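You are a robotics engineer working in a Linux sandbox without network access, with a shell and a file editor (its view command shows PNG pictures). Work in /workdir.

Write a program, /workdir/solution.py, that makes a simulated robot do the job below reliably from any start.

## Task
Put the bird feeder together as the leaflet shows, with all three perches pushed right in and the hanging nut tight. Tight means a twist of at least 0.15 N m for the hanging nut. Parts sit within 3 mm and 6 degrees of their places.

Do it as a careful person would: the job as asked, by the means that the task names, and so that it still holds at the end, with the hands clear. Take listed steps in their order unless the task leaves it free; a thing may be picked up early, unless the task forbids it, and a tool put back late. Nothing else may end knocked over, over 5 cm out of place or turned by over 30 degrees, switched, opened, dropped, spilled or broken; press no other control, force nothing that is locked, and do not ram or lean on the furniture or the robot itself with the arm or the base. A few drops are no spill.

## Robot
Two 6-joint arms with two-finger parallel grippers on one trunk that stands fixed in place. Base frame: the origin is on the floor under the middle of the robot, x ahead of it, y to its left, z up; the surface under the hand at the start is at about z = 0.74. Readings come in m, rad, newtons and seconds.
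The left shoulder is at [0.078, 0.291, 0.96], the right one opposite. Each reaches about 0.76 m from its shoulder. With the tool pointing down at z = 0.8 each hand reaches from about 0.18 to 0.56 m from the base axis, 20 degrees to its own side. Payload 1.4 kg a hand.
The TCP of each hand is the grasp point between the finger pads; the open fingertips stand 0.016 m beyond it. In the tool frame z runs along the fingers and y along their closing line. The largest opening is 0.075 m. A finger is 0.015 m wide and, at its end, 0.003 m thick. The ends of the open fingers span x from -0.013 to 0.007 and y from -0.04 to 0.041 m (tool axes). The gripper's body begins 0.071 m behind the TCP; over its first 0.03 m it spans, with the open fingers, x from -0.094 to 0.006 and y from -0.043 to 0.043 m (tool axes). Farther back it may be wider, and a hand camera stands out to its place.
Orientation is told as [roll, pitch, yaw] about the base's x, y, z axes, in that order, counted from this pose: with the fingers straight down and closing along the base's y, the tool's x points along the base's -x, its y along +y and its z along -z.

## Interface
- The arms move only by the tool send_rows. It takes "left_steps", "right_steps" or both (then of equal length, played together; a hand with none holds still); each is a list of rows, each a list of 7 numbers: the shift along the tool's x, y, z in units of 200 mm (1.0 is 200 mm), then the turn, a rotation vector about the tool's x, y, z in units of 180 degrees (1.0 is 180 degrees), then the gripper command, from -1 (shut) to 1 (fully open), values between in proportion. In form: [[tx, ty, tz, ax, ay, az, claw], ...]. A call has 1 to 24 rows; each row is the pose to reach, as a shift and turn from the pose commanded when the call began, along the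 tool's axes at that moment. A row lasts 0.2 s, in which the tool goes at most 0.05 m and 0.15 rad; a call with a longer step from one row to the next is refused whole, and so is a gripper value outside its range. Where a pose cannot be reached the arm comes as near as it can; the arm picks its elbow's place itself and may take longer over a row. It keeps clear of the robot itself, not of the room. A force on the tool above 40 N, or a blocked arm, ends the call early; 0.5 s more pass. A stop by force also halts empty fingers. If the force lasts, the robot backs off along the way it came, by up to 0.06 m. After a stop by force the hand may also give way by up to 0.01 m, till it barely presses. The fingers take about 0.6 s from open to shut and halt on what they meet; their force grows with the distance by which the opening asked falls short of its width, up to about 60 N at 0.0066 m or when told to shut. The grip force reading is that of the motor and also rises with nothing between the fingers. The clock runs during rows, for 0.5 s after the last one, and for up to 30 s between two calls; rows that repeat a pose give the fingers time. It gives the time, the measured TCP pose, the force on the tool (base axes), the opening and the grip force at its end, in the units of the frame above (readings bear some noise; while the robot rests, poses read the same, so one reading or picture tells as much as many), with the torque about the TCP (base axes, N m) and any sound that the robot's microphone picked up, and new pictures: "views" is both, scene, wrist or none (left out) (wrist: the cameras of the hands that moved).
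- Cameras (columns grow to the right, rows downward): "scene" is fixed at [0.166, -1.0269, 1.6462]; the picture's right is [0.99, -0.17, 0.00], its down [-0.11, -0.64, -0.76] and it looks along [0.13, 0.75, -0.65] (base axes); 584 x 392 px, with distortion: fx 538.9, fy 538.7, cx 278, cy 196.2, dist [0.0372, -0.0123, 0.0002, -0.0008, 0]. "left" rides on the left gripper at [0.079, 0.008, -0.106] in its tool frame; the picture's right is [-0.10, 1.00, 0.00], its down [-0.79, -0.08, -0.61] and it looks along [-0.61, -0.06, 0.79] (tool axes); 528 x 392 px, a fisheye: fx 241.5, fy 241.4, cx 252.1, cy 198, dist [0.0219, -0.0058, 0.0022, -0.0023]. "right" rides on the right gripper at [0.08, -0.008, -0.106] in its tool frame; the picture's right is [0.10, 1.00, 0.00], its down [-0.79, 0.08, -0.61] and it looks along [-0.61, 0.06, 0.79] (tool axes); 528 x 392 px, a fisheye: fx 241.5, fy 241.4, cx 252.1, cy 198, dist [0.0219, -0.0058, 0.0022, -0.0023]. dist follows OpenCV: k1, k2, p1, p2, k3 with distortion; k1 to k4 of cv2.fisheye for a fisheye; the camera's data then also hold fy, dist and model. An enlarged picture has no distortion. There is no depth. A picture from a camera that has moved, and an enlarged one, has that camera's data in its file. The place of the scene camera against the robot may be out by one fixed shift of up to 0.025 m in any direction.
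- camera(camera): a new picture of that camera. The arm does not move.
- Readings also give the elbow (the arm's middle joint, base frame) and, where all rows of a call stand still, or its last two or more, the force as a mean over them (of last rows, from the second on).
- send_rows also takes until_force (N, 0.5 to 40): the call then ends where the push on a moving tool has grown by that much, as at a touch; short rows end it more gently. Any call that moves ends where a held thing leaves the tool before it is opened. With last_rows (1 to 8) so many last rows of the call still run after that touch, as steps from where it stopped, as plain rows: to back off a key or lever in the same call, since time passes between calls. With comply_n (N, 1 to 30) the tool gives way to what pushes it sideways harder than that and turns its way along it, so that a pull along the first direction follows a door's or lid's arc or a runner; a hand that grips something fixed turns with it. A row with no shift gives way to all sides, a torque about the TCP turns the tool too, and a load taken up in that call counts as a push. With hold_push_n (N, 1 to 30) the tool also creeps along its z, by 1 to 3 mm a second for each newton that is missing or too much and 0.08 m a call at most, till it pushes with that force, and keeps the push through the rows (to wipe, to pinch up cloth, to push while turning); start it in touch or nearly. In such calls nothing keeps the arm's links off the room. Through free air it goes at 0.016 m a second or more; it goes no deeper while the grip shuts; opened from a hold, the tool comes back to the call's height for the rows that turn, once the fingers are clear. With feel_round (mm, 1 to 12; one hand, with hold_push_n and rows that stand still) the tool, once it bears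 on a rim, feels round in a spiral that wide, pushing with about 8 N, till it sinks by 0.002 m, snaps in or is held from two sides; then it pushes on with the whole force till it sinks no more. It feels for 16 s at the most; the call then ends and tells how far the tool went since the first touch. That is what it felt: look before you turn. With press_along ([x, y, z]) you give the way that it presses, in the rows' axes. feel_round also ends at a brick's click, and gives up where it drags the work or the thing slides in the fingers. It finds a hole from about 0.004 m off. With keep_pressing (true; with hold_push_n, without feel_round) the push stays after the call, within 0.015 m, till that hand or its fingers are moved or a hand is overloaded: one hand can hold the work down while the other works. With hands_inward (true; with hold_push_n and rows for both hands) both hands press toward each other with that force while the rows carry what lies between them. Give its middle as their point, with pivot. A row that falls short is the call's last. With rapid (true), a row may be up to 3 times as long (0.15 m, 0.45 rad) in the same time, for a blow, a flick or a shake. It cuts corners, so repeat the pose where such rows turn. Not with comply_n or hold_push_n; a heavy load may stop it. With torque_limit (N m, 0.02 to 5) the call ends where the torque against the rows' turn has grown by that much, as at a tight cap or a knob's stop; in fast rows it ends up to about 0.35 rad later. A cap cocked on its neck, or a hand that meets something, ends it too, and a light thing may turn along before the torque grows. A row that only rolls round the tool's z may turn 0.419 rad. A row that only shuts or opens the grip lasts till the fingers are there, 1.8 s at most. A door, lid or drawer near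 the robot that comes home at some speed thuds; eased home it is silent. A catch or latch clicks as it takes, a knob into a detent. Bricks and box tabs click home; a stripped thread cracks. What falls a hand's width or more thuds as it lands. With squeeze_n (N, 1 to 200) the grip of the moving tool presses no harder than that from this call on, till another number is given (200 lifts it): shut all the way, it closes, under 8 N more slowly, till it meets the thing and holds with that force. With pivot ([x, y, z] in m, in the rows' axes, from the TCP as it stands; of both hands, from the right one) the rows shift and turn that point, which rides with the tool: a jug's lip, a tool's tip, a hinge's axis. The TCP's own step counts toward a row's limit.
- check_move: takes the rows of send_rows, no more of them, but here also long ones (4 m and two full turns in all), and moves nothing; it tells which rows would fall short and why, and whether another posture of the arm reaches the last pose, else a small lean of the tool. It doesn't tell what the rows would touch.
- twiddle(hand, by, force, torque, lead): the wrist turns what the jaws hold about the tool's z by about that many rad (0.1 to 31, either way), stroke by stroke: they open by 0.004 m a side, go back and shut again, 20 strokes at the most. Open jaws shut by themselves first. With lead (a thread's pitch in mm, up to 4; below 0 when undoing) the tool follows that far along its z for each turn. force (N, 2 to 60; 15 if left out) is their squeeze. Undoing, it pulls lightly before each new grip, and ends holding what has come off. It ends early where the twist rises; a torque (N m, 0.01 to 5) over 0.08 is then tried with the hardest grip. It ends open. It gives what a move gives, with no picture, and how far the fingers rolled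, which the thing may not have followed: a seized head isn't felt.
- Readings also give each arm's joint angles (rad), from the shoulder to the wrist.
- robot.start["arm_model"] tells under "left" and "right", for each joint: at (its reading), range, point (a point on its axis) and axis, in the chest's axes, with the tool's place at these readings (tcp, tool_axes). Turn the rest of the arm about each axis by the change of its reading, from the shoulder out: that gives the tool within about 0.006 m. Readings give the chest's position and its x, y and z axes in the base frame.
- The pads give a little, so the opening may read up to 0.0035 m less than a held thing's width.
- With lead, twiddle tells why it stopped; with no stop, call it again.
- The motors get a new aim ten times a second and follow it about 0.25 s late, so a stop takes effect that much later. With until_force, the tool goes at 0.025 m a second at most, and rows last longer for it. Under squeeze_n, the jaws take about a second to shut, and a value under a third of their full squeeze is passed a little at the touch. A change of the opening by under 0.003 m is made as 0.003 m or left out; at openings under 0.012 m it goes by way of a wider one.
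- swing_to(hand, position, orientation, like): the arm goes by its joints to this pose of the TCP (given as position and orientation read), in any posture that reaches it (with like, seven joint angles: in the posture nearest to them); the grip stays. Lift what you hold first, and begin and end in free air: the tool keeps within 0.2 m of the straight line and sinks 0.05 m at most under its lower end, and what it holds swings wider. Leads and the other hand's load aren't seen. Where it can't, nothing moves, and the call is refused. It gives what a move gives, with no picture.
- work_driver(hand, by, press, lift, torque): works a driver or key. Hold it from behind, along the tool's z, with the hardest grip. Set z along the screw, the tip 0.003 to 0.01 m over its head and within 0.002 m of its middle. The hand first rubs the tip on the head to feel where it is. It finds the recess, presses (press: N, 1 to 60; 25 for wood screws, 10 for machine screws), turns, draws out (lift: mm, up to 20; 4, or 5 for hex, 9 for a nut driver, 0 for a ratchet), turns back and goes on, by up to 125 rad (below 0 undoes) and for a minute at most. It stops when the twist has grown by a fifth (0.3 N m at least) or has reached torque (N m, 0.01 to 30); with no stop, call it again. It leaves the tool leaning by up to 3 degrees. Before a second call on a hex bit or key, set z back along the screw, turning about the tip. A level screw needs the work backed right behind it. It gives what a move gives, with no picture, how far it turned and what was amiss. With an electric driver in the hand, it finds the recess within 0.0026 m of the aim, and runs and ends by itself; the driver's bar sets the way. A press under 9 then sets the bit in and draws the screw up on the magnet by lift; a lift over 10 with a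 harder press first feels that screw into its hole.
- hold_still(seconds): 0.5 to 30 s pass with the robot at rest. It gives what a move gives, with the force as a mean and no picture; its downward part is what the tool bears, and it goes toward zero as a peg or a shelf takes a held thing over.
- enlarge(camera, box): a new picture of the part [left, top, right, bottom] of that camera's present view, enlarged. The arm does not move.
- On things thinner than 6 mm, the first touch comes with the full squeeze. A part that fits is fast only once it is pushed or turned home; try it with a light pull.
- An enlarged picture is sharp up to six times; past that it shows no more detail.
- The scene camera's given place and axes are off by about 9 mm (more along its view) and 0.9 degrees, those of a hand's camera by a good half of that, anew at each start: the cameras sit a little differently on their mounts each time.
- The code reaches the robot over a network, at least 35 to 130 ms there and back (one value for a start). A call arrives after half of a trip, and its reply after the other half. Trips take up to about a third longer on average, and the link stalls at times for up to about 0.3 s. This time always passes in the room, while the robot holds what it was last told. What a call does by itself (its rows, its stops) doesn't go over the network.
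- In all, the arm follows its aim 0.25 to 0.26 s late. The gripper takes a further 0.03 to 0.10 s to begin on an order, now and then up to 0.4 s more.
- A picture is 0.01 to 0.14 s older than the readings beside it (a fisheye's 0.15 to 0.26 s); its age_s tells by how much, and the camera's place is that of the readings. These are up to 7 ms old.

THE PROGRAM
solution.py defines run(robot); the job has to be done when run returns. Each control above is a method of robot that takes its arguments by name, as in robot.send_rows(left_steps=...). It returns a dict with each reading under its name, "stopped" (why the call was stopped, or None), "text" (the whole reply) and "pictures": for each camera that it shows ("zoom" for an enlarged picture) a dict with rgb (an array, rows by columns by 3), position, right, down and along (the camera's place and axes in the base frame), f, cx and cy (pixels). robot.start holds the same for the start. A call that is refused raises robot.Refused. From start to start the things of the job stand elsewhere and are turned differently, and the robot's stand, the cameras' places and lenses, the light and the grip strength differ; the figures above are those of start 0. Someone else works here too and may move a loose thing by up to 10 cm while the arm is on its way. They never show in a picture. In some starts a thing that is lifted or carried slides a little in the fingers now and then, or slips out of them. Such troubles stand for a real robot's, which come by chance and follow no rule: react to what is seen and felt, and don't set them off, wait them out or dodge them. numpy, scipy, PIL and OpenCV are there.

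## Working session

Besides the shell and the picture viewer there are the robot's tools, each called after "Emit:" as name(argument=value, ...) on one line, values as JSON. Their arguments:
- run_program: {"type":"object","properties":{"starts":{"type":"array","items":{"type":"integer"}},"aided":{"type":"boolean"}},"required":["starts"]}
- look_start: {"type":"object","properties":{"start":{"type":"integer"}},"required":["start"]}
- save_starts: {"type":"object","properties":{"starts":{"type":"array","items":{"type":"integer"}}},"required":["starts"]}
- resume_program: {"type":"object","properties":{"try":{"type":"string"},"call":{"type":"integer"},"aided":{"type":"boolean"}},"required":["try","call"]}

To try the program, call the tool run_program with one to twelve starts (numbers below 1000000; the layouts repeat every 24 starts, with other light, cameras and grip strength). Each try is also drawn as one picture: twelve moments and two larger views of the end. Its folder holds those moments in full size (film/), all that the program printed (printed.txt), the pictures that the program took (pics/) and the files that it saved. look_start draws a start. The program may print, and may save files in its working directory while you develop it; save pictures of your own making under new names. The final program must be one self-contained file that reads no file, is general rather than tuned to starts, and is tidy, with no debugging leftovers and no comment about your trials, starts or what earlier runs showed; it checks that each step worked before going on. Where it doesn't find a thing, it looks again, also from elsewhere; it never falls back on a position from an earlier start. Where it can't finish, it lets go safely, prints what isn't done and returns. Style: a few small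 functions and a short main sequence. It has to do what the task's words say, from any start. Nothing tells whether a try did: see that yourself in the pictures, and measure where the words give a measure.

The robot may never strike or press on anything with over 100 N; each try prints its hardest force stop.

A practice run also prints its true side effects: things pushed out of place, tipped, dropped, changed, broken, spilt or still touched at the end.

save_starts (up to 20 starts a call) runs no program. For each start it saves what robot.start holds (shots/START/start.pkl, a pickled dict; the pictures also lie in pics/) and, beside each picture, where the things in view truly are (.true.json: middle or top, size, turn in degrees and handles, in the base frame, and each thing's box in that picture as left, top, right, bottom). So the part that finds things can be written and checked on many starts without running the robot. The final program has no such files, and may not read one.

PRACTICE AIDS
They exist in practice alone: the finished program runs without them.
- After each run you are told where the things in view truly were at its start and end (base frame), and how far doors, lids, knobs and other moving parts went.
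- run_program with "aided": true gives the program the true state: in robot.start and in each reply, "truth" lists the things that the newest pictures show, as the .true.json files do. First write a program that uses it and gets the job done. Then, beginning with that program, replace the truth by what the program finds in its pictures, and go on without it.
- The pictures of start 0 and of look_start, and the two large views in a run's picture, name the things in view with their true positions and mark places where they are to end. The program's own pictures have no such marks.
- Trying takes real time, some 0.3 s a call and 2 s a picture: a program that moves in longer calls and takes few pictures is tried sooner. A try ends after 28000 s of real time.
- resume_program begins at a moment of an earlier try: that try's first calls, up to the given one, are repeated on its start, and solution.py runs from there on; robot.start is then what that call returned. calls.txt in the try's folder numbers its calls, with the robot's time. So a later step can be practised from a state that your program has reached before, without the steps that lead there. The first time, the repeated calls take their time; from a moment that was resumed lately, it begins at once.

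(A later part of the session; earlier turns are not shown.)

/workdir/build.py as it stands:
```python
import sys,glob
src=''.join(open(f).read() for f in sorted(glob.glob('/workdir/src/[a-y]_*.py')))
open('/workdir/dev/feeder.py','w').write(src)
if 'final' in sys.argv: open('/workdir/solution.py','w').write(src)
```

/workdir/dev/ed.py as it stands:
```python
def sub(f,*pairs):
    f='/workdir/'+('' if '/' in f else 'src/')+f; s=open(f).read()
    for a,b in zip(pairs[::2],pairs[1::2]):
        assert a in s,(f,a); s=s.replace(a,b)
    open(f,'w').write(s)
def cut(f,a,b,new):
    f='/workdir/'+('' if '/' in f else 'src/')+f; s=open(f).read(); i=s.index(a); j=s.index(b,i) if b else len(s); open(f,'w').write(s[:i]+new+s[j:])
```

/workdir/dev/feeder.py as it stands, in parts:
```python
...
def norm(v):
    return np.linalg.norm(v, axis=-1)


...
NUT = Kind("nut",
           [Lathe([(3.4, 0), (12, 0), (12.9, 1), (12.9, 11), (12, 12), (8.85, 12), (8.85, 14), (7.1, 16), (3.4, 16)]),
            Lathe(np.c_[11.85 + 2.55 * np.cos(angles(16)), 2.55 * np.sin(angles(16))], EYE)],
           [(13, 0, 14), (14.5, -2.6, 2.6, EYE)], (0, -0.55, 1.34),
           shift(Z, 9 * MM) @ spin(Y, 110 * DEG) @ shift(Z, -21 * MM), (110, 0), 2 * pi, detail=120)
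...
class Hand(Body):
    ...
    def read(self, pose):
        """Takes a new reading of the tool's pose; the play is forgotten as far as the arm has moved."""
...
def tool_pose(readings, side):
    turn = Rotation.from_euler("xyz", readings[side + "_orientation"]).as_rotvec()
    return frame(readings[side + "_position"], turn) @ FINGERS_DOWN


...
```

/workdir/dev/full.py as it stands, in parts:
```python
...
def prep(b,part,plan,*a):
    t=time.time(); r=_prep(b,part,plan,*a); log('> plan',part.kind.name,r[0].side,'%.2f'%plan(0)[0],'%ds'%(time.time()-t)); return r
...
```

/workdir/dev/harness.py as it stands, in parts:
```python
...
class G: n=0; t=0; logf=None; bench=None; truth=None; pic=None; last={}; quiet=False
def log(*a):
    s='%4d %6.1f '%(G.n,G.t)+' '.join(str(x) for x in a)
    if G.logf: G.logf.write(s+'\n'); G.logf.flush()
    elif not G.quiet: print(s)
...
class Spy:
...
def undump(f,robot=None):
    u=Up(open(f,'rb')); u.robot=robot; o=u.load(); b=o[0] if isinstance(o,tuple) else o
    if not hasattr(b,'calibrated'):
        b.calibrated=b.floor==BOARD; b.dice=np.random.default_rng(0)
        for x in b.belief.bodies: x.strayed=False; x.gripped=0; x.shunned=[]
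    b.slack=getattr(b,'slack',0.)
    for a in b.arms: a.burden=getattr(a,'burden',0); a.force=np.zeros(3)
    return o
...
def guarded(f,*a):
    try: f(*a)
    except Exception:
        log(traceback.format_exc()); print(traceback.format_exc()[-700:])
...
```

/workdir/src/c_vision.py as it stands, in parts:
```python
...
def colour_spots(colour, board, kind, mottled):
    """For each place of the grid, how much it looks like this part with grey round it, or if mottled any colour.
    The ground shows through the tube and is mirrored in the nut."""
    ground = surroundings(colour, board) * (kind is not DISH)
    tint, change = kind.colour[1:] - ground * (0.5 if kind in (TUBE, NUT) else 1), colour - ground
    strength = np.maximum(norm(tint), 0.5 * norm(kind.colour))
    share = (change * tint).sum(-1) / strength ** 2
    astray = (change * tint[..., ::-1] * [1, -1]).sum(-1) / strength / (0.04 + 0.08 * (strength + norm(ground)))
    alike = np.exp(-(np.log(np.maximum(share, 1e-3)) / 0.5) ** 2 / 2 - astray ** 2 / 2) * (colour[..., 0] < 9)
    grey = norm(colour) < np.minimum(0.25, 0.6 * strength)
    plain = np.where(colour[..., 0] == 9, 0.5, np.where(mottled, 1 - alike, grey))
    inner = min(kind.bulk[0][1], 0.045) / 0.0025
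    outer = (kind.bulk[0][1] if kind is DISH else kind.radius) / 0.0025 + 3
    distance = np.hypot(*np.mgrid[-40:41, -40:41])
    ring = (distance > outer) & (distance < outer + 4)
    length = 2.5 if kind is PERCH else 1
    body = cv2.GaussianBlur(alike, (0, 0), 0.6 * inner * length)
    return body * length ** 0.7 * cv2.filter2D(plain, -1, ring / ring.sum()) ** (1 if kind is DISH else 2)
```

```bash
cd /workdir && python3 - <<'EOF'
import sys; sys.path.insert(0,'dev')
from ed import *
sub('c_vision.py','''    astray = (change * tint[..., ::-1] * [1, -1]).sum(-1) / strength / (0.04 + 0.08 * (strength + norm(ground)))
''','''    tolerance = 0.04 + 0.08 * (strength + norm(ground) * (kind is NUT))
    astray = (change * tint[..., ::-1] * [1, -1]).sum(-1) / strength / tolerance
''')
EOF
python3 build.py; python3 dev/lint.py; sed -n '/^def begin/,$p' dev/harness.py; sed -n '/^class Hand/,$p' src/b_belief.py; sed -n '/^class Part/,/^class [A-Z]/p' src/b_belief.py; sed -n 445,462p runs/097_start206/log.txt | cut -c1-160; tail -5 runs/097_start206/calls.txt
```

```text
once ['run']
big measure 32
undefined set() 2209 lines
def begin(robot,ck=None):
    os.makedirs('m',exist_ok=True); G.logf=open('log.txt','w'); spy=Spy(robot); G.n=0; G.truth=robot.start.get('truth')
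    if ck:
        G.bench,G.n,G.extra=undump(ck,spy); log('resumed',ck)
    else: G.bench=Bench(spy)
    return G.bench
def guarded(f,*a):
    try: f(*a)
    except Exception:
        log(traceback.format_exc()); print(traceback.format_exc()[-700:])
def snap(cam,name,box=None):
    r=G.bench.robot.enlarge(camera=cam,box=box) if box else G.bench.robot.camera(camera=cam)
    cv2.imwrite(name+'.jpg',list(r['pictures'].values())[0]['rgb'][...,::-1])
def scene(P,size,name):
    if not hasattr(G,'sc'): G.sc=G.bench.robot.camera(camera='scene')['pictures']['scene']
    c=G.sc; x=array([c['right'],c['down'],c['along']])@(array(P)-c['position']); u=x[:2]/x[2]*c['f']+[c['cx'],c['cy']]; w=size*c['f']/x[2]/2
    box=[int(max(0,u[0]-w*1.3)),int(max(0,u[1]-w)),int(min(583,u[0]+w*1.3)),int(min(391,u[1]+w))]
    try: snap('scene',name,box)
    except Exception: pass
def load_pic(run,ref):
    for f in sorted(glob.glob(run+'/pics/*.json')):
        d=json.load(open(f))
        if 'f' in d and all(np.allclose(d[k],ref[k]) for k in ('f','cx','cy','position','age_s')): break
    else: raise KeyError
    d['rgb']=cv2.imread(f[:-4]+'png')[...,::-1].copy(); return Picture(d)
def replay(run,n):
    b,side,i,ref,a=undump(f'{run}/m/{n:04d}.pkl'); arm=getattr(b,side); G.n=n
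    if not hasattr(b,'lugs'): b.lugs=Part(b.belief,LUGS,b.dish)
    return b,arm,b.belief.bodies[i],load_pic(run,ref),a
def tile(ims,cols=4,scale=.7,out='/workdir/pics/m.png'):
    ims=[cv2.resize(i,None,fx=scale,fy=scale,interpolation=cv2.INTER_AREA) for i in ims]
    h=max(i.shape[0] for i in ims);w=max(i.shape[1] for i in ims)
    W=np.zeros((h*((len(ims)+cols-1)//cols),w*cols,3),np.uint8)
    for k,i in enumerate(ims): W[k//cols*h:k//cols*h+i.shape[0],k%cols*w:k%cols*w+i.shape[1]]=i
    cv2.imwrite(out,W[...,::-1])
_glide=F.Arm.glide
def glide_(self,goal,*a,**k):
    q0=self.joints; tq=self.joints_for(goal); r=_glide(self,goal,*a,**k)
    if G.moves: log('   glide',self.side[0],'want',((tq-q0)*1e3).round(),'miss',((tq-self.joints)*1e3).round(),'lead',((self.aim-self.joints)*1e3).round(),(twist_between(self.pose,goal)*U).round(1))
    return r
F.Arm.glide=glide_; G.moves=True
def zoom(arm,P,name,half=44):
    u=arm.lens.pixels(apply(inv(arm.camera.pose),P)); u=np.clip(u,half,arm.lens.size-half-1); snap(arm.side,name,np.r_[u-half,u+half].astype(int).tolist())
class Hand(Body):
    """Where a hand truly is. Its errors: shift of the base, joint offsets, sag, and play that changes with moves."""
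    size = 21
    OFFSETS, SAG, PLAY = slice(3, 9), slice(9, 15), slice(15, 21)
    PLAY_SIZE = array([0.08, 0.08, 0.08, 0.15, 0.15, 0.2]) * DEG
    WEIGHT_AT = array([-0.044, 0, -0.11])

    def __init__(self, belief, start, side):
        super().__init__(belief)
        self.side, self.linkage = side, Linkage(start, side)
        self.joints, self.gap = self.linkage.zero, OPEN
        self.values = np.zeros(self.size)
        self.values[self.SAG] = array([0, 0, 0, 3.5, 4, 0]) * DEG
        self.forget()
        self.camera, self.tips = Body(belief), Part(belief, TIPS, self)
        self.lens = Picture(start["pictures"][side])
        self.mount = inv(tool_pose(start, side)) @ self.lens.read_pose
        self.camera.place(self, self.mount, spread(3, 3, 5, 0.5, 0.5, 0.5), self.mount)

    def forget(self):
        """Doubts all that has been learnt of the arm's errors."""
        self.loosen(np.diag(np.r_[0.01, 0.008, 0.008, array([0.7, 0.7, 0.7, 3.5, 1.2, 3, 0, 2, 2, 2, 2, 1]) * DEG,
                                  self.PLAY_SIZE] ** 2))

    def allow_play(self):
        """Allows that the arm is a good deal off in its present posture."""
        self.loosen(np.diag(np.r_[np.zeros(self.PLAY.start), 5 * self.PLAY_SIZE] ** 2))

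    def load(self, joints):
        return -self.linkage.screws(joints, self.WEIGHT_AT)[..., 2]

    def bias(self, joints):
        return self.values[self.OFFSETS] + self.values[self.PLAY] + self.values[self.SAG] * self.load(joints)

    def pose_at(self, joints):
        return frame(self.values[:3]) @ self.linkage.forward(joints + self.bias(joints))

    def joints_for(self, pose):
        """The readings at which the hand truly is at this pose."""
        true = self.linkage.inverse(frame(-self.values[:3]) @ pose)
        return true - self.bias(np.nan_to_num(true) - self.values[self.OFFSETS])

    @property
    def pose(self):
        return self.local

    def jacobian(self):
        screws = self.linkage.screws(self.joints + self.bias(self.joints), np.zeros(3)).T
        result = np.zeros((6, len(self.belief.cov)))
        result[:, self.errors] = np.c_[np.eye(6)[:, :3], screws, screws * self.load(self.joints), screws]
        return result

    def correct(self, change):
        self.values = self.values + change
        self.local = self.pose_at(self.joints)

    def read(self, pose):
        """Takes a new reading of the tool's pose; the play is forgotten as far as the arm has moved."""
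        joints = self.linkage.inverse(pose)
        if np.isfinite(joints).all():
            play = np.arange(len(self.belief.cov))[self.errors][self.PLAY]
            kept = np.exp(-abs(joints - self.joints).max() / 0.3)
            self.belief.cov[play] *= kept
            self.belief.cov[:, play] *= kept
            self.belief.cov[play, play] += (1 - kept ** 2) * self.PLAY_SIZE ** 2
            self.values[self.PLAY] *= kept
            self.joints = joints
        self.local = self.pose_at(self.joints)

    def solids(self):
        return [(FINGERS[s], self.pose @ shift(Y, s * self.gap / 2)) for s in (1, -1)] + [(PALM, self.pose)]


def tool_pose(readings, side):
    turn = Rotation.from_euler("xyz", readings[side + "_orientation"]).as_rotvec()
    return frame(readings[side + "_position"], turn) @ FINGERS_DOWN
class Part(Body):
    def __init__(self, belief, kind, parent=None, local=SAME):
        super().__init__(belief, parent, local)
        self.kind, self.picked_at = kind, None
        self.known = self.strayed = self.seated = False

    @property
    def middle(self):
        return apply(self.pose, self.kind.middle)

    def rest(self, x, y, yaw, off):
        """Takes the part to rest on the board about here."""
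        lean = 0.05 if self.kind.rest is SAME else 3
        height = {PERCH: 4, NUT: 1}.get(self.kind, 0.1)
        self.place(None, frame((x, y, BOARD), Z * yaw) @ self.kind.rest,
                   spread(off, off, height, lean, lean, 10 if self.kind.period else 0.1))
        self.known = True

    def rest_again(self, off):
        """Takes the part to rest on the board below where it was last believed."""
        self.rest(*spot_of(self.pose, self.kind), off)

    def lose(self):
        """Notes that the part is not where it was believed, and may have fallen."""
        self.rest_again(30)
        self.known, self.strayed = False, len(self.kind.falls) > 0

    def rides_on(self, body):
        return self is body or self.parent is body or isinstance(self.parent, Part) and self.parent.rides_on(body)


def spot_of(pose, kind):
    """The x, y and yaw of a part that rests on the board."""
    x, y, _ = pose[:3, 0 if kind.rest is SAME else 2]
    return array([*apply(pose, kind.middle)[:2], np.arctan2(y, x)])


def turned(axis, start, end):
    return np.arctan2(np.cross(start, end) @ axis, (start * end).sum(-1) - (start @ axis) * (end @ axis))


class Linkage:
 558  823.1 > plan nut right 0.23 0s
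 558  823.1 > grasp right nut
 561  829.5 see R nut ok agree 0.92 chi 8.2 size 120 [-1.4  1.5 -1.7  0.1  0.6 -0.4] 0.2s
 563  831.4 see R nut ok agree 0.93 chi 4.3 size 120 [ 0.2  0.7 -0.7  0.1  0.2 -0.2] 0.2s
 566  836.9    grip r 0.0252 [-0.5, -0.5, 1.3]
 568  838.6 see R nut ok agree 0.92 chi 0.7 size 120 [ 0.5 -1.3  0.8 -0.5  0.2 -0.1] 0.2s
 572  849.5 see R collar ok agree 0.72 chi 7.6 size 198 [-1.2  0.5  3.5  0.4 -0.  -0.2] 0.4s
 573  849.5 see R roof ok agree 0.95 chi 1.8 size 200 [-0.7 -0.6  0.6 -0.   0.2 -0. ] 0.2s
 574  849.5 see R dish ok agree 0.77 chi 2.4 size 200 [-1.1 -1.   0.2  0.   0.1 -0. ] 0.3s
 575  849.5 see R rod NO agree 0.42 chi 0.5 size 112 [ 0.1 -0.1  0.   0.1  0.1 -0. ] 0.1s
 576  852.5 !! injected drop nut from dish [-34. -36. 212.]
 577  853.7   reply send_rows None ['heard: thud']
 579  855.7    TRUE hanging nut [0.299, -0.105, 0.749] 110 believed False [0.407, 0.07, 0.758] tilt 110
 579  855.7 Traceback (most recent call last):
  File "/workdir/dev/full.py", line 181, in send3
    try: return _send3(self,aims,loaded,**k)
                ~~~~~~^^^^^^^^^^^^^^^^^^^^^^
  File "/workdir/dev/full.py", line 99, in send2
575 850.8 s enlarge
576 852.5 s send_rows
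577 853.7 s send_rows
578 855.7 s send_rows
579 855.8 s camera
```

```bash
cd /workdir && cat >> dev/full.py <<'EOF'
def main_at(robot,path,step,last=None,prep=None):
    "resumes from a saved measurement"
    os.makedirs('m',exist_ok=True); G.logf=open('log.txt','w'); spy=Spy(robot); G.truth=robot.start.get('truth')
    b=G.bench=undump(path,spy)[0]; G.n=int(path[-8:-4]); G.reply=robot.start
    for a in b.arms:
        q=a.joints; a.read(tool_pose(robot.start,a.side)); a.gap=robot.start[a.side+'_finger_gap']
        if abs(q-a.joints).max()>.01: a.aim=a.joints
    if prep: prep(b)
    guarded(job,b,step,last); log('END')
EOF
cat > solution.py <<'EOF'
import sys; sys.path.insert(0,'/workdir/dev')
import full
def run(robot):
    full.main_at(robot,'/workdir/runs/098_start211/m/0540.pkl',7,8)
EOF
sed -n '538,542p' runs/098_start211/calls.txt
```

```text
538 806.0 s camera
539 811.0 s send_rows
540 811.0 s enlarge
541 814.5 s send_rows
542 816.1 s send_rows
```

Emit:
resume_program(try="098_start211", call=539, aided=true)

```text
start 211: the program ran to its end; ended at 936 s after 95 calls; force stops 1, the hardest at 40 N; side effects: none; picture: runs/099_start211/film.png
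truly, at the start (base frame, m): feeder dish middle [0.476, 0.033, 0.84], turned -80.0 degrees; seed cone middle [0.312, -0.048, 0.762], turned 103.0 degrees; port collar middle [0.354, 0.303, 0.778], turned -82.0 degrees; perch middle [0.371, -0.165, 0.763], turned -90.0 degrees; perch middle [0.371, -0.225, 0.763], turned -90.0 degrees; perch middle [0.371, -0.285, 0.763], turned -90.0 degrees; seed tube middle [0.335, 0.069, 0.791], turned -120.0 degrees; feeder roof middle [0.613, -0.301, 0.765], turned 150.0 degrees; hanging nut middle [0.445, -0.358, 0.758], turned -26.0 degrees; bird feeder parts board middle [0.44, 0.005, 0.751], turned -90.0 degrees
truly, at the end (base frame, m): feeder dish middle [0.342, 0.221, 0.84], turned -79.0 degrees; port collar middle [0.347, 0.214, 0.792], turned 41.0 degrees; perch middle [0.363, 0.285, 0.785], turned 163.0 degrees; perch middle [0.275, 0.209, 0.785], turned -79.0 degrees; perch middle [0.385, 0.17, 0.785], turned 39.0 degrees; seed tube middle [0.342, 0.221, 0.855], turned -109.0 degrees; feeder roof middle [0.343, 0.221, 0.905], turned -152.0 degrees; hanging nut middle [0.342, 0.221, 0.949], turned 65.0 degrees; bird feeder parts board middle [0.44, 0.005, 0.751], turned -90.0 degrees; sponge middle [0.585, -0.655, 0.896]; coffee bean beaker middle [0.44, -0.75, 0.92], turned 90.0 degrees
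```

```bash
cd /workdir && cp keep/v2.py solution.py; grep -v "see . \(dish\|roof\|collar\)" runs/099_start211/log.txt | awk '{$2=""; print}' | cut -c1-150 | head -40; cat build.py; sed -n 1,30p src/a_geometry.py
```

```text
540  MARK s7 call 540
541  > sweep ['nut']
544  > try_place left nut [ 0.55 -0.39]
544  > try_place left nut [0.33 0.19]
545  see L nut NO agree 0.25 chi 4.8 size 110 vs 0.15 [-10.9 -14.2 1. -1.9 7.9 4.7] 2.4s
546  > try_place left nut [0.33 0.19]
547  see L nut NO agree 0.18 chi 7.2 size 110 vs 0.11 [ 11.3 -19.6 -2.2 -2.8 3.1 12.5] 2.3s
547  > try_place left nut [ 0.57 -0.39]
548  > try_place right nut [0.64 0.32]
549  see R nut NO agree 0.37 chi 17.2 size 25 vs 0.24 [ -6. -29.9 -13.8 -3.7 -1.2 0.3] 1.0s
549  > try_place right nut [0.25 0.06]
550  see R nut ok agree 0.66 chi 4.1 size 22 vs 0.56 [ 3.3 16.6 4.7 1.8 -3.8 1.8] 1.1s
550  > examine nut
551  > try_place left nut [0.25 0.08]
552  see L nut ok agree 0.86 chi 13.8 size 103 vs 0.34 [ 4.1 4.1 0.4 -12. -22.5 4.8] 2.4s
555  see L nut ok agree 0.80 chi 9.3 size 120 vs 0.80 [-3.6 -0.4 0.2 -3.7 -3.5 1.1] 0.4s
555  > plan nut left 0.17 0s
555  > grasp left nut
559  see L nut ok agree 0.82 chi 1.9 size 120 [ 0.7 0.6 0.3 -0.2 -0.6 0.1] 0.2s
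561  see L nut ok agree 0.78 chi 1.2 size 119 [ 0.2 0.2 -0.1 -0.1 -0.4 0.3] 0.2s
565  grip l 0.0247 [0.3, 0.1, 2.7]
567  see L nut ok agree 0.86 chi 1.7 size 120 [-0.5 -0. 0.8 -0.7 -2. 0.3] 0.2s
573  see L rod ok agree 0.85 chi 1.8 size 116 [-0. 0.3 0.1 -0.3 -0. 0. ] 0.1s
575  > enter
579  see L nut ok agree 0.82 chi 4.1 size 119 [ 0.3 0.1 0.6 -1. 1.9 -1.3] 0.2s
583  see L rod NO agree 0.00 chi 0.0 size 176 [0. 0. 0. 0. 0. 0.] 0.1s
591  sink from [ -1.7 1.2 185.3 0.2 0.4 0.6] doubt 0.63
592  sink want 179.3 [ 0.7 0.5 181.6 0.4 -0.5 0.1] [-0.5, -1.1, -0.7]
593  sink want 176.0 [ 0.8 -0.4 181.2 0.1 -1.1 0.1] [-0.2, 0.2, 2.8]
593  sink failed
593  wiggle
595  sink from [ 1.8 -1.7 180.7 -1. -0. -0.1] doubt 0.69
596  sink want 176.0 [ 1.1 -0.4 181.6 0.3 -1.6 0.1] [-0.3, -0.2, 0.2]
596  sink failed
596  probe
601  sink from [ -2.4 -2.3 184.5 0.3 0. -0.2] doubt 0.72
602  sink want 178.5 [ 0.7 -2.1 181.3 -0.1 -1. -0. ] [-0.6, -0.6, 0.8]
603  sink want 176.0 [ 1.6 -3.3 181.3 0.1 -1. -0.1] [0.1, -1.6, 3.3]
603  sink failed
607  sink from [ 0.5 -3.3 184.1 0.1 -0. -0.1] doubt 0.74
import sys,glob
src=''.join(open(f).read() for f in sorted(glob.glob('/workdir/src/[a-y]_*.py')))
open('/workdir/dev/feeder.py','w').write(src)
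if 'final' in sys.argv: open('/workdir/solution.py','w').write(src)
"""Puts the bird feeder together with two arms, guided by the cameras on the hands.

One Kalman filter holds the errors of both arms and cameras and the poses of all parts. It is fed by
fitting drawings of the parts to the edges in enlarged pictures. Grips and paths are planned on it.

Lengths are in metres, but in the drawings in millimetres. A pose is a 4x4 matrix, and most helpers
take stacks of poses too. A twist is a shift and a rotation vector, about the pose's own origin.
"""
from contextlib import suppress

import cv2
import numpy as np
from numpy import array, pi
from numpy.linalg import inv, solve
from scipy.linalg import block_diag
from scipy.sparse.csgraph import dijkstra
from scipy.spatial import ConvexHull
from scipy.spatial.distance import cdist
from scipy.spatial.transform import Rotation

MM, DEG = 1e-3, pi / 180
X, Y, Z = np.eye(3)
SAME = np.eye(4)
TABLE, BOARD = 0.74, 0.749                     # heights of their tops
BOARD_SIZE = array([0.34, 0.84])
FINGERS_DOWN = np.diag([-1.0, 1, -1, 1])
OPEN = 0.075


class Trouble(Exception):
```

```bash
cd /workdir && awk '$1>=575' runs/099_start211/log.txt | awk '{$2=""; print}' | cut -c1-150 | head -60; for d in runs/098_*; do echo -n "$(basename $d) "; awk '/> plan/{p=$5} /sink failed/{f[p]++} /probe$/{q[p]++} END{for(k in f) printf "%s: %d failed, %d probes; ",k,f[k],q[k]; print ""}' $d/log.txt; done
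```

```text
575  > enter
579  see L nut ok agree 0.82 chi 4.1 size 119 [ 0.3 0.1 0.6 -1. 1.9 -1.3] 0.2s
580  see L collar NO agree 0.00 chi 1.6 size 200 [-1. 1.4 -0.3 0.2 0.2 0. ] 0.2s
581  see L roof ok agree 0.92 chi 2.5 size 200 [-0.2 -0.3 -1.2 0.1 0.1 -0.3] 0.1s
582  see L dish NO agree 0.00 chi 0.0 size 200 [-0. 0.1 0. 0. 0. -0. ] 0.1s
583  see L rod NO agree 0.00 chi 0.0 size 176 [0. 0. 0. 0. 0. 0.] 0.1s
591  sink from [ -1.7 1.2 185.3 0.2 0.4 0.6] doubt 0.63
592  sink want 179.3 [ 0.7 0.5 181.6 0.4 -0.5 0.1] [-0.5, -1.1, -0.7]
593  sink want 176.0 [ 0.8 -0.4 181.2 0.1 -1.1 0.1] [-0.2, 0.2, 2.8]
593  sink failed
593  wiggle
595  sink from [ 1.8 -1.7 180.7 -1. -0. -0.1] doubt 0.69
596  sink want 176.0 [ 1.1 -0.4 181.6 0.3 -1.6 0.1] [-0.3, -0.2, 0.2]
596  sink failed
596  probe
601  sink from [ -2.4 -2.3 184.5 0.3 0. -0.2] doubt 0.72
602  sink want 178.5 [ 0.7 -2.1 181.3 -0.1 -1. -0. ] [-0.6, -0.6, 0.8]
603  sink want 176.0 [ 1.6 -3.3 181.3 0.1 -1. -0.1] [0.1, -1.6, 3.3]
603  sink failed
607  sink from [ 0.5 -3.3 184.1 0.1 -0. -0.1] doubt 0.74
608  sink want 178.1 [ 4.3 -0.8 181.5 -0.4 -1.2 0.2] [-0.6, -1.2, 2.4]
609  sink want 176.0 [ 4.9 -2. 181.1 -0.1 -1.2 -0.2] [1.3, 0.1, 3.3]
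609  sink failed
614  sink from [ -1.8 1.1 185.9 -0.5 0.1 -0.2] doubt 0.75
615  sink want 179.9 [ -2.9 -1.2 181.4 -0.3 -0.2 -0.1] [-0.1, 0.3, 1.5]
616  sink want 176.0 [ -3.7 0.2 180.9 0.7 -1.1 0.4] [-0.3, -0.2, 3.4]
616  sink failed
619  sink from [ 2.7 -1.2 185.5 0.1 -0. 0. ] doubt 0.75
620  sink want 179.5 [ 4.1 0.4 181.3 0.1 0.1 -0. ] [0.1, 0.7, 0.9]
621  sink want 176.0 [ 4.1 1. 180.9 0.7 -0.9 0.1] [-0.5, -0.2, 3.1]
621  sink failed
623  sink from [ -0.3 2.2 184.1 -0.1 0.2 -0.3] doubt 0.76
624  sink want 178.1 [ -1.6 2.5 180.6 0.3 -0.8 0.2] [0.8, 0.3, 0.8]
625  sink want 176.0 [ -0.9 2. 180. 0. -1. 0.2] [1.4, 0.4, 2.2]
626  sink want 175.0 [ -0.7 2.6 179.7 0.4 -0.9 0. ] [0.3, 0.5, 2.1]
626  probe True [-0.4 2.7 0. ]
626  > let_go
628  > confirm
629  see L dish NO agree 0.00 chi 0.1 size 200 [ 0.1 0.3 0.1 0. -0. 0. ] 0.2s
630  see L nut ok agree 0.76 chi 21.9 size 120 [ 0.5 0.5 0.2 -0.1 1.2 -13.7] 0.4s
630  seat nut [0.3 0.3 0.3]
631  truth [('dish', 0.0, 0, 0), ('coll', 8.6, 13, 0), ('perc', 67.4, 26, 94), ('perc', 68.1, 25, 94), ('perc', 66.7, 27, 94), ('tube', 0.0, 63, 0), (
635  truth [('dish', 0.0, 0, 0), ('coll', 8.6, 13, 0), ('perc', 67.4, 26, 94), ('perc', 68.1, 25, 94), ('perc', 66.7, 27, 94), ('tube', 0.0, 63, 0), (
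635  MARK end call 635
635  END
098_start211 
098_start212 
098_start213 
098_start214 nut: 1 failed, 0 probes; 
098_start215 perch: 1 failed, 0 probes; tube: 1 failed, 0 probes; collar: 6 failed, 1 probes; 
098_start216 tube: 1 failed, 0 probes; 
098_start217 perch: 4 failed, 1 probes; 
098_start218 
098_start219 perch: 2 failed, 0 probes; collar: 6 failed, 1 probes; 
098_start220 
098_start221 cone: 6 failed, 1 probes; 
098_start222 perch: 4 failed, 1 probes; 
```

```bash
cd /workdir && python3 build.py final && python3 dev/lint.py && cp solution.py keep/v3.py && rm -rf keep/src_v3 && cp -r src keep/src_v3 && grep -n "open(\|import \|/workdir\|truth" solution.py | head -20; awk 'length>120' solution.py | wc -l; python3 -c "import ast;ast.parse(open('solution.py').read())"
```

```text
once ['run']
big measure 32
undefined set() 2209 lines
9:from contextlib import suppress
11:import cv2
12:import numpy as np
13:from numpy import array, pi
14:from numpy.linalg import inv, solve
15:from scipy.linalg import block_diag
16:from scipy.sparse.csgraph import dijkstra
17:from scipy.spatial import ConvexHull
18:from scipy.spatial.distance import cdist
19:from scipy.spatial.transform import Rotation
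795:            if not is_open(nodes[a], nodes[b]):
1029:        def is_open(a, b):
1033:        if is_open(*ends):
2155:def lower_and_open(bench):
0
```

Emit:
run_program(starts=[223,224,225,226,227,228,229,230,231,232,233,234])

```text
start 223: the program ran to its end; ended at 682 s after 336 calls; force stops 0; side effects: none; picture: runs/100_start223/film.png
truly, at the start (base frame, m): feeder dish middle [0.468, -0.047, 0.84], turned 101.0 degrees; seed cone middle [0.43, 0.069, 0.762], turned -3.0 degrees; port collar middle [0.388, 0.165, 0.778], turned -107.0 degrees; perch middle [0.47, -0.25, 0.763], turned -90.0 degrees; perch middle [0.47, -0.31, 0.763], turned -90.0 degrees; perch middle [0.471, -0.37, 0.763], turned -90.0 degrees; seed tube middle [0.563, 0.142, 0.791], turned 158.0 degrees; feeder roof middle [0.633, -0.025, 0.765], turned -82.0 degrees; hanging nut middle [0.575, -0.397, 0.758], turned -134.0 degrees; bird feeder parts board middle [0.538, -0.08, 0.751], turned -90.0 degrees
truly, at the end (base frame, m): feeder dish middle [0.422, 0.031, 0.84], turned 76.0 degrees; seed cone middle [0.422, 0.03, 0.776], turned -56.0 degrees; port collar middle [0.421, 0.039, 0.792], turned -164.0 degrees; perch middle [0.376, -0.017, 0.785], turned -45.0 degrees; perch middle [0.47, -0.31, 0.763], turned -90.0 degrees; perch middle [0.471, -0.37, 0.763], turned -90.0 degrees; seed tube middle [0.563, 0.142, 0.791], turned 158.0 degrees; feeder roof middle [0.634, -0.025, 0.765], turned -82.0 degrees; hanging nut middle [0.575, -0.397, 0.758], turned -134.0 degrees; bird feeder parts board middle [0.538, -0.08, 0.751], turned -90.0 degrees
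trouble: the dish slipped out
trouble: there is no room or reach for the perch
trouble: there is no room or reach for the perch
trouble: there is no room or reach for the perch
trouble: there is no room or reach for the perch
trouble: there is no room or reach for the perch
trouble: there is no room or reach for the perch
trouble: there is no room or reach for the perch
trouble: there is no room or reach for the perch
trouble: there is no room or reach for the perch
trouble: there is no room or reach for the perch
not done: fit perch (perch)
not done: fit perch (perch)
not done: stack (tube)
not done: stack (roof)
not done: stack (nut)
not done: tighten (nut)
not done: fit perch (perch)
not done: fit perch (perch)
not done: fit perch (perch)

start 224: the program ran to its end; ended at 1099 s after 686 calls; force stops 0; side effects: none; picture: runs/100_start224/film.png
truly, at the start (base frame, m): feeder dish middle [0.407, -0.002, 0.84], turned -90.0 degrees; seed cone middle [0.361, 0.169, 0.762], turned 133.0 degrees; port collar middle [0.289, 0.284, 0.778], turned 103.0 degrees; perch middle [0.319, -0.173, 0.763], turned -90.0 degrees; perch middle [0.32, -0.233, 0.763], turned -90.0 degrees; perch middle [0.32, -0.293, 0.763], turned -90.0 degrees; seed tube middle [0.474, 0.31, 0.791], turned 110.0 degrees; feeder roof middle [0.245, 0.015, 0.765], turned -120.0 degrees; hanging nut middle [0.525, -0.381, 0.758], turned 7.0 degrees; bird feeder parts board middle [0.387, -0.002, 0.751], turned -90.0 degrees; bird feeder leaflet middle [0.709, 0.048, 0.873], turned -95.0 degrees
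truly, at the end (base frame, m): feeder dish middle [0.439, 0.279, 0.84], turned -45.0 degrees; port collar middle [0.433, 0.272, 0.792], turned -45.0 degrees; perch middle [0.421, 0.343, 0.785], turned -161.0 degrees; perch middle [0.504, 0.261, 0.785], turned 74.0 degrees; perch middle [0.39, 0.232, 0.786], turned -47.0 degrees; seed tube middle [0.439, 0.279, 0.855], turned -105.0 degrees; feeder roof middle [0.439, 0.279, 0.905], turned -77.0 degrees; hanging nut middle [0.439, 0.279, 0.943], turned 140.0 degrees; sponge middle [0.535, -0.655, 0.896]; bird feeder parts board middle [0.387, -0.002, 0.751], turned -90.0 degrees; coffee bean beaker middle [0.39, -0.75, 0.92], turned 90.0 degrees
trouble: the tube is not as it was

start 225: the program ran to its end; ended at 1130 s after 688 calls; force stops 0; side effects: none; picture: runs/100_start225/film.png
truly, at the start (base frame, m): feeder dish middle [0.296, 0.043, 0.84], turned 131.0 degrees; seed cone middle [0.241, 0.199, 0.762], turned -175.0 degrees; port collar middle [0.27, 0.307, 0.778], turned 85.0 degrees; perch middle [0.308, -0.151, 0.763], turned -90.0 degrees; perch middle [0.309, -0.211, 0.763], turned -90.0 degrees; perch middle [0.309, -0.271, 0.763], turned -90.0 degrees; seed tube middle [0.372, 0.2, 0.791], turned -163.0 degrees; feeder roof middle [0.461, -0.165, 0.765], turned -109.0 degrees; hanging nut middle [0.42, -0.306, 0.758], turned -112.0 degrees; bird feeder parts board middle [0.376, 0.019, 0.751], turned -90.0 degrees; bird feeder leaflet middle [0.711, 0.114, 0.873], turned -103.0 degrees
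truly, at the end (base frame, m): feeder dish middle [0.325, -0.028, 0.84], turned -176.0 degrees; seed cone middle [0.325, -0.029, 0.776], turned 139.0 degrees; port collar middle [0.318, -0.033, 0.792], turned -56.0 degrees; perch middle [0.386, -0.058, 0.785], turned 64.0 degrees; perch middle [0.269, -0.065, 0.785], turned -53.0 degrees; perch middle [0.32, 0.038, 0.785], turned -172.0 degrees; seed tube middle [0.326, -0.028, 0.855], turned 50.0 degrees; feeder roof middle [0.325, -0.028, 0.905], turned -17.0 degrees; hanging nut middle [0.325, -0.028, 0.943], turned 28.0 degrees; bird feeder parts board middle [0.376, 0.019, 0.751], turned -90.0 degrees; sponge middle [0.535, -0.655, 0.896]; coffee bean beaker middle [0.39, -0.75, 0.92], turned 90.0 degrees

start 226: the program ran to its end; ended at 1145 s after 682 calls; force stops 0; side effects: none; picture: runs/100_start226/film.png
truly, at the start (base frame, m): feeder dish middle [0.296, -0.017, 0.84], turned -62.0 degrees; seed cone middle [0.309, 0.268, 0.762], turned -158.0 degrees; port collar middle [0.485, 0.246, 0.778], turned -96.0 degrees; perch middle [0.325, -0.212, 0.763], turned -90.0 degrees; perch middle [0.325, -0.272, 0.763], turned -90.0 degrees; perch middle [0.325, -0.332, 0.763], turned -90.0 degrees; seed tube middle [0.472, 0.077, 0.791], turned 94.0 degrees; feeder roof middle [0.468, -0.202, 0.765], turned -17.0 degrees; hanging nut middle [0.437, -0.437, 0.758], turned 173.0 degrees; bird feeder parts board middle [0.395, -0.042, 0.751], turned -90.0 degrees; bird feeder leaflet middle [0.704, 0.001, 0.873], turned -86.0 degrees
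truly, at the end (base frame, m): feeder dish middle [0.286, -0.103, 0.84], turned -120.0 degrees; seed cone middle [0.286, -0.103, 0.776], turned 71.0 degrees; port collar middle [0.294, -0.099, 0.792], turned 120.0 degrees; perch middle [0.345, -0.07, 0.785], turned 121.0 degrees; perch middle [0.286, -0.17, 0.785], turned 0.0 degrees; perch middle [0.229, -0.069, 0.785], turned -120.0 degrees; seed tube middle [0.286, -0.103, 0.855], turned 24.0 degrees; feeder roof middle [0.286, -0.103, 0.905], turned -52.0 degrees; hanging nut middle [0.286, -0.103, 0.943], turned 23.0 degrees; bird feeder parts board middle [0.395, -0.042, 0.751], turned -90.0 degrees

start 227: the program ran to its end; ended at 1192 s after 728 calls; force stops 0; side effects: none; picture: runs/100_start227/film.png
truly, at the start (base frame, m): feeder dish middle [0.409, 0.097, 0.84], turned -91.0 degrees; seed cone middle [0.21, 0.181, 0.759], turned 5.0 degrees; port collar middle [0.51, 0.279, 0.778], turned -123.0 degrees; perch middle [0.317, -0.071, 0.763], turned -91.0 degrees; perch middle [0.316, -0.131, 0.763], turned -91.0 degrees; perch middle [0.314, -0.191, 0.763], turned -91.0 degrees; seed tube middle [0.343, 0.455, 0.791], turned 146.0 degrees; feeder roof middle [0.249, 0.023, 0.765], turned -107.0 degrees; hanging nut middle [0.462, -0.238, 0.758], turned 164.0 degrees; bird feeder parts board middle [0.389, 0.098, 0.751], turned -91.0 degrees
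truly, at the end (base frame, m): feeder dish middle [0.313, 0.173, 0.84], turned -168.0 degrees; port collar middle [0.321, 0.17, 0.792], turned 72.0 degrees; perch middle [0.377, 0.152, 0.785], turned 68.0 degrees; perch middle [0.298, 0.239, 0.785], turned -168.0 degrees; perch middle [0.264, 0.128, 0.785], turned -45.0 degrees; seed tube middle [0.313, 0.174, 0.855], turned 8.0 degrees; feeder roof middle [0.312, 0.174, 0.905], turned -101.0 degrees; hanging nut middle [0.313, 0.173, 0.943], turned 98.0 degrees; sponge middle [0.535, -0.555, 0.896]; coffee bean beaker middle [0.39, -0.65, 0.92], turned 90.0 degrees; bird feeder parts board middle [0.389, 0.098, 0.751], turned -91.0 degrees
trouble: the left arm was stopped: stopped in row 1 (left hand): the held thing left the tool; the commanded pose is now the measured one

start 228: the program ran to its end; ended at 1326 s after 797 calls; force stops 0; side effects: none; picture: runs/100_start228/film.png
truly, at the start (base frame, m): feeder dish middle [0.385, 0.001, 0.84], turned 12.0 degrees; seed cone middle [0.211, -0.152, 0.76], turned -88.0 degrees; port collar middle [0.47, 0.154, 0.778], turned 164.0 degrees; perch middle [0.321, -0.215, 0.763], turned -90.0 degrees; perch middle [0.321, -0.275, 0.763], turned -90.0 degrees; perch middle [0.321, -0.335, 0.763], turned -90.0 degrees; seed tube middle [0.225, 0.007, 0.791], turned 72.0 degrees; feeder roof middle [0.493, -0.262, 0.765], turned 153.0 degrees; hanging nut middle [0.529, -0.416, 0.758], turned 57.0 degrees; bird feeder parts board middle [0.39, -0.045, 0.751], turned -90.0 degrees; bird feeder leaflet middle [0.718, -0.055, 0.873], turned -101.0 degrees
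truly, at the end (base frame, m): feeder dish middle [0.389, -0.03, 0.84], turned 97.0 degrees; seed cone middle [0.39, -0.03, 0.776], turned -11.0 degrees; port collar middle [0.384, -0.023, 0.792], turned -143.0 degrees; perch middle [0.455, -0.021, 0.785], turned 97.0 degrees; perch middle [0.363, -0.092, 0.785], turned -21.0 degrees; perch middle [0.349, 0.024, 0.785], turned -143.0 degrees; seed tube middle [0.389, -0.03, 0.855], turned -61.0 degrees; feeder roof middle [0.389, -0.03, 0.905], turned -156.0 degrees; hanging nut middle [0.389, -0.03, 0.943], turned 116.0 degrees; bird feeder parts board middle [0.39, -0.045, 0.751], turned -90.0 degrees; sponge middle [0.535, -0.705, 0.896]

start 229: the program ran to its end; ended at 1175 s after 708 calls; force stops 0; side effects: none; picture: runs/100_start229/film.png
truly, at the start (base frame, m): feeder dish middle [0.483, -0.054, 0.84], turned 81.0 degrees; seed cone middle [0.358, 0.017, 0.762], turned 94.0 degrees; port collar middle [0.509, 0.14, 0.778], turned 49.0 degrees; perch middle [0.422, -0.223, 0.763], turned -90.0 degrees; perch middle [0.422, -0.283, 0.763], turned -90.0 degrees; perch middle [0.422, -0.343, 0.763], turned -90.0 degrees; seed tube middle [0.519, 0.337, 0.791], turned 134.0 degrees; feeder roof middle [0.654, -0.381, 0.765], turned 87.0 degrees; hanging nut middle [0.509, -0.455, 0.758], turned 135.0 degrees; bird feeder parts board middle [0.489, -0.052, 0.751], turned -90.0 degrees
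truly, at the end (base frame, m): feeder dish middle [0.372, 0.167, 0.84], turned -109.0 degrees; port collar middle [0.364, 0.17, 0.792], turned -109.0 degrees; perch middle [0.309, 0.189, 0.785], turned -110.0 degrees; perch middle [0.423, 0.212, 0.785], turned 134.0 degrees; perch middle [0.385, 0.102, 0.785], turned 11.0 degrees; seed tube middle [0.372, 0.168, 0.855], turned 55.0 degrees; feeder roof middle [0.372, 0.167, 0.905], turned -176.0 degrees; hanging nut middle [0.372, 0.167, 0.943], turned 149.0 degrees; bird feeder parts board middle [0.489, -0.052, 0.751], turned -90.0 degrees

start 230: the program ran to its end; ended at 1280 s after 787 calls; force stops 0; side effects: none; picture: runs/100_start230/film.png
truly, at the start (base frame, m): feeder dish middle [0.511, 0.084, 0.84], turned 113.0 degrees; seed cone middle [0.372, 0.009, 0.762], turned -28.0 degrees; port collar middle [0.484, 0.428, 0.778], turned -168.0 degrees; perch middle [0.421, -0.115, 0.763], turned -90.0 degrees; perch middle [0.421, -0.175, 0.763], turned -90.0 degrees; perch middle [0.421, -0.235, 0.763], turned -90.0 degrees; seed tube middle [0.301, 0.114, 0.788], turned -61.0 degrees; feeder roof middle [0.524, -0.358, 0.765], turned -94.0 degrees; hanging nut middle [0.526, -0.254, 0.758], turned 15.0 degrees; bird feeder parts board middle [0.49, 0.055, 0.751], turned -90.0 degrees
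truly, at the end (base frame, m): feeder dish middle [0.388, 0.103, 0.84], turned -132.0 degrees; port collar middle [0.381, 0.109, 0.792], turned -132.0 degrees; perch middle [0.451, 0.123, 0.785], turned 106.0 degrees; perch middle [0.338, 0.148, 0.785], turned -135.0 degrees; perch middle [0.373, 0.037, 0.785], turned -10.0 degrees; seed tube middle [0.387, 0.103, 0.855], turned -40.0 degrees; feeder roof middle [0.387, 0.103, 0.905], turned -76.0 degrees; hanging nut middle [0.388, 0.103, 0.943], turned 53.0 degrees; bird feeder parts board middle [0.49, 0.055, 0.751], turned -90.0 degrees; coffee bean beaker middle [0.49, -0.7, 0.92], turned 90.0 degrees; sponge middle [0.635, -0.605, 0.896]
trouble: the dish slipped out
trouble: a perch does not go right in

start 231: the program ran to its end; ended at 1331 s after 765 calls; force stops 0; side effects: none; picture: runs/100_start231/film.png
truly, at the start (base frame, m): feeder dish middle [0.308, 0.05, 0.84], turned -149.0 degrees; seed cone middle [0.349, 0.195, 0.762], turned 143.0 degrees; port collar middle [0.255, 0.396, 0.778], turned -104.0 degrees; perch middle [0.261, -0.15, 0.763], turned -90.0 degrees; perch middle [0.261, -0.21, 0.763], turned -90.0 degrees; perch middle [0.262, -0.27, 0.763], turned -90.0 degrees; seed tube middle [0.377, 0.405, 0.791], turned 144.0 degrees; feeder roof middle [0.38, -0.227, 0.765], turned -166.0 degrees; hanging nut middle [0.42, -0.37, 0.758], turned 162.0 degrees; bird feeder parts board middle [0.328, 0.02, 0.751], turned -90.0 degrees; bird feeder leaflet middle [0.653, -0.009, 0.873], turned -79.0 degrees
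truly, at the end (base frame, m): feeder dish middle [0.317, -0.053, 0.84], turned -139.0 degrees; seed cone middle [0.316, -0.053, 0.776], turned 99.0 degrees; port collar middle [0.314, -0.06, 0.792], turned -18.0 degrees; perch middle [0.383, -0.038, 0.785], turned 106.0 degrees; perch middle [0.272, -0.003, 0.785], turned -139.0 degrees; perch middle [0.296, -0.116, 0.785], turned -15.0 degrees; seed tube middle [0.317, -0.053, 0.855], turned -3.0 degrees; feeder roof middle [0.316, -0.053, 0.905], turned -147.0 degrees; hanging nut middle [0.317, -0.053, 0.943], turned 32.0 degrees; sponge middle [0.485, -0.655, 0.896]; bird feeder parts board middle [0.328, 0.02, 0.751], turned -90.0 degrees; coffee bean beaker middle [0.34, -0.75, 0.92], turned 90.0 degrees
trouble: the collar is not as it was
trouble: the roof slipped out

start 232: the program ran to its end; ended at 1251 s after 733 calls; force stops 0; side effects: none; picture: runs/100_start232/film.png
truly, at the start (base frame, m): feeder dish middle [0.252, 0.068, 0.84], turned -42.0 degrees; seed cone middle [0.245, 0.321, 0.762], turned 158.0 degrees; port collar middle [0.449, 0.221, 0.778], turned 99.0 degrees; perch middle [0.263, -0.094, 0.763], turned -90.0 degrees; perch middle [0.263, -0.154, 0.763], turned -90.0 degrees; perch middle [0.262, -0.214, 0.763], turned -90.0 degrees; seed tube middle [0.381, 0.419, 0.791], turned -155.0 degrees; feeder roof middle [0.447, -0.11, 0.765], turned 99.0 degrees; hanging nut middle [0.294, -0.253, 0.758], turned -88.0 degrees; bird feeder parts board middle [0.333, 0.076, 0.751], turned -90.0 degrees; bird feeder leaflet middle [0.645, 0.135, 0.873], turned -96.0 degrees
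truly, at the end (base frame, m): feeder dish middle [0.357, 0.029, 0.84], turned -137.0 degrees; port collar middle [0.354, 0.022, 0.792], turned -18.0 degrees; perch middle [0.422, 0.044, 0.785], turned 98.0 degrees; perch middle [0.312, 0.08, 0.785], turned -142.0 degrees; perch middle [0.336, -0.034, 0.785], turned -22.0 degrees; seed tube middle [0.357, 0.03, 0.855], turned 102.0 degrees; feeder roof middle [0.356, 0.029, 0.905], turned 133.0 degrees; hanging nut middle [0.357, 0.029, 0.943], turned 142.0 degrees; sponge middle [0.485, -0.605, 0.896]; bird feeder parts board middle [0.333, 0.076, 0.751], turned -90.0 degrees; coffee bean beaker middle [0.34, -0.7, 0.92], turned 90.0 degrees; bird feeder leaflet middle [0.645, 0.135, 0.873], turned -96.0 degrees
trouble: the dish slipped out
trouble: the dish slipped out

start 233: the program ran to its end; ended at 1324 s after 760 calls; force stops 0; side effects: none; picture: runs/100_start233/film.png
truly, at the start (base frame, m): feeder dish middle [0.35, -0.005, 0.84], turned -22.0 degrees; seed cone middle [0.235, 0.237, 0.762], turned -47.0 degrees; port collar middle [0.376, 0.193, 0.778], turned -1.0 degrees; perch middle [0.271, -0.165, 0.763], turned -90.0 degrees; perch middle [0.271, -0.225, 0.763], turned -90.0 degrees; perch middle [0.271, -0.285, 0.763], turned -90.0 degrees; seed tube middle [0.312, 0.357, 0.791], turned 167.0 degrees; feeder roof middle [0.443, -0.196, 0.765], turned -132.0 degrees; hanging nut middle [0.373, -0.318, 0.758], turned 144.0 degrees; bird feeder parts board middle [0.34, 0.005, 0.751], turned -90.0 degrees; bird feeder leaflet middle [0.653, 0.018, 0.873], turned -87.0 degrees
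truly, at the end (base frame, m): feeder dish middle [0.303, -0.004, 0.84], turned 66.0 degrees; port collar middle [0.312, -0.007, 0.792], turned 66.0 degrees; perch middle [0.296, 0.063, 0.785], turned -174.0 degrees; perch middle [0.365, -0.03, 0.785], turned 70.0 degrees; perch middle [0.25, -0.044, 0.785], turned -51.0 degrees; seed tube middle [0.303, -0.003, 0.855], turned -37.0 degrees; feeder roof middle [0.303, -0.004, 0.905], turned -156.0 degrees; hanging nut middle [0.303, -0.004, 0.943], turned 111.0 degrees; sponge middle [0.485, -0.655, 0.896]; bird feeder parts board middle [0.34, 0.005, 0.751], turned -90.0 degrees; coffee bean beaker middle [0.34, -0.75, 0.92], turned 90.0 degrees
trouble: the dish was moved during the survey

start 234: the program ran to its end; ended at 1156 s after 694 calls; force stops 0; side effects: none; picture: runs/100_start234/film.png
truly, at the start (base frame, m): feeder dish middle [0.457, 0.011, 0.84], turned -89.0 degrees; seed cone middle [0.574, 0.124, 0.762], turned 51.0 degrees; port collar middle [0.551, 0.276, 0.778], turned -162.0 degrees; perch middle [0.371, -0.161, 0.763], turned -89.0 degrees; perch middle [0.372, -0.221, 0.763], turned -89.0 degrees; perch middle [0.373, -0.281, 0.763], turned -89.0 degrees; seed tube middle [0.441, 0.35, 0.791], turned 40.0 degrees; feeder roof middle [0.286, -0.011, 0.765], turned -144.0 degrees; hanging nut middle [0.448, -0.384, 0.758], turned 67.0 degrees; bird feeder parts board middle [0.437, 0.011, 0.751], turned -89.0 degrees
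truly, at the end (base frame, m): feeder dish middle [0.385, 0.11, 0.84], turned 81.0 degrees; port collar middle [0.382, 0.119, 0.792], turned -159.0 degrees; perch middle [0.451, 0.099, 0.785], turned 79.0 degrees; perch middle [0.36, 0.173, 0.785], turned -157.0 degrees; perch middle [0.342, 0.059, 0.785], turned -41.0 degrees; seed tube middle [0.385, 0.111, 0.855], turned 31.0 degrees; feeder roof middle [0.385, 0.11, 0.905], turned -133.0 degrees; hanging nut middle [0.385, 0.11, 0.943], turned 63.0 degrees; bird feeder parts board middle [0.437, 0.011, 0.751], turned -89.0 degrees; sponge middle [0.585, -0.655, 0.896]; coffee bean beaker middle [0.44, -0.75, 0.92], turned 90.0 degrees
```

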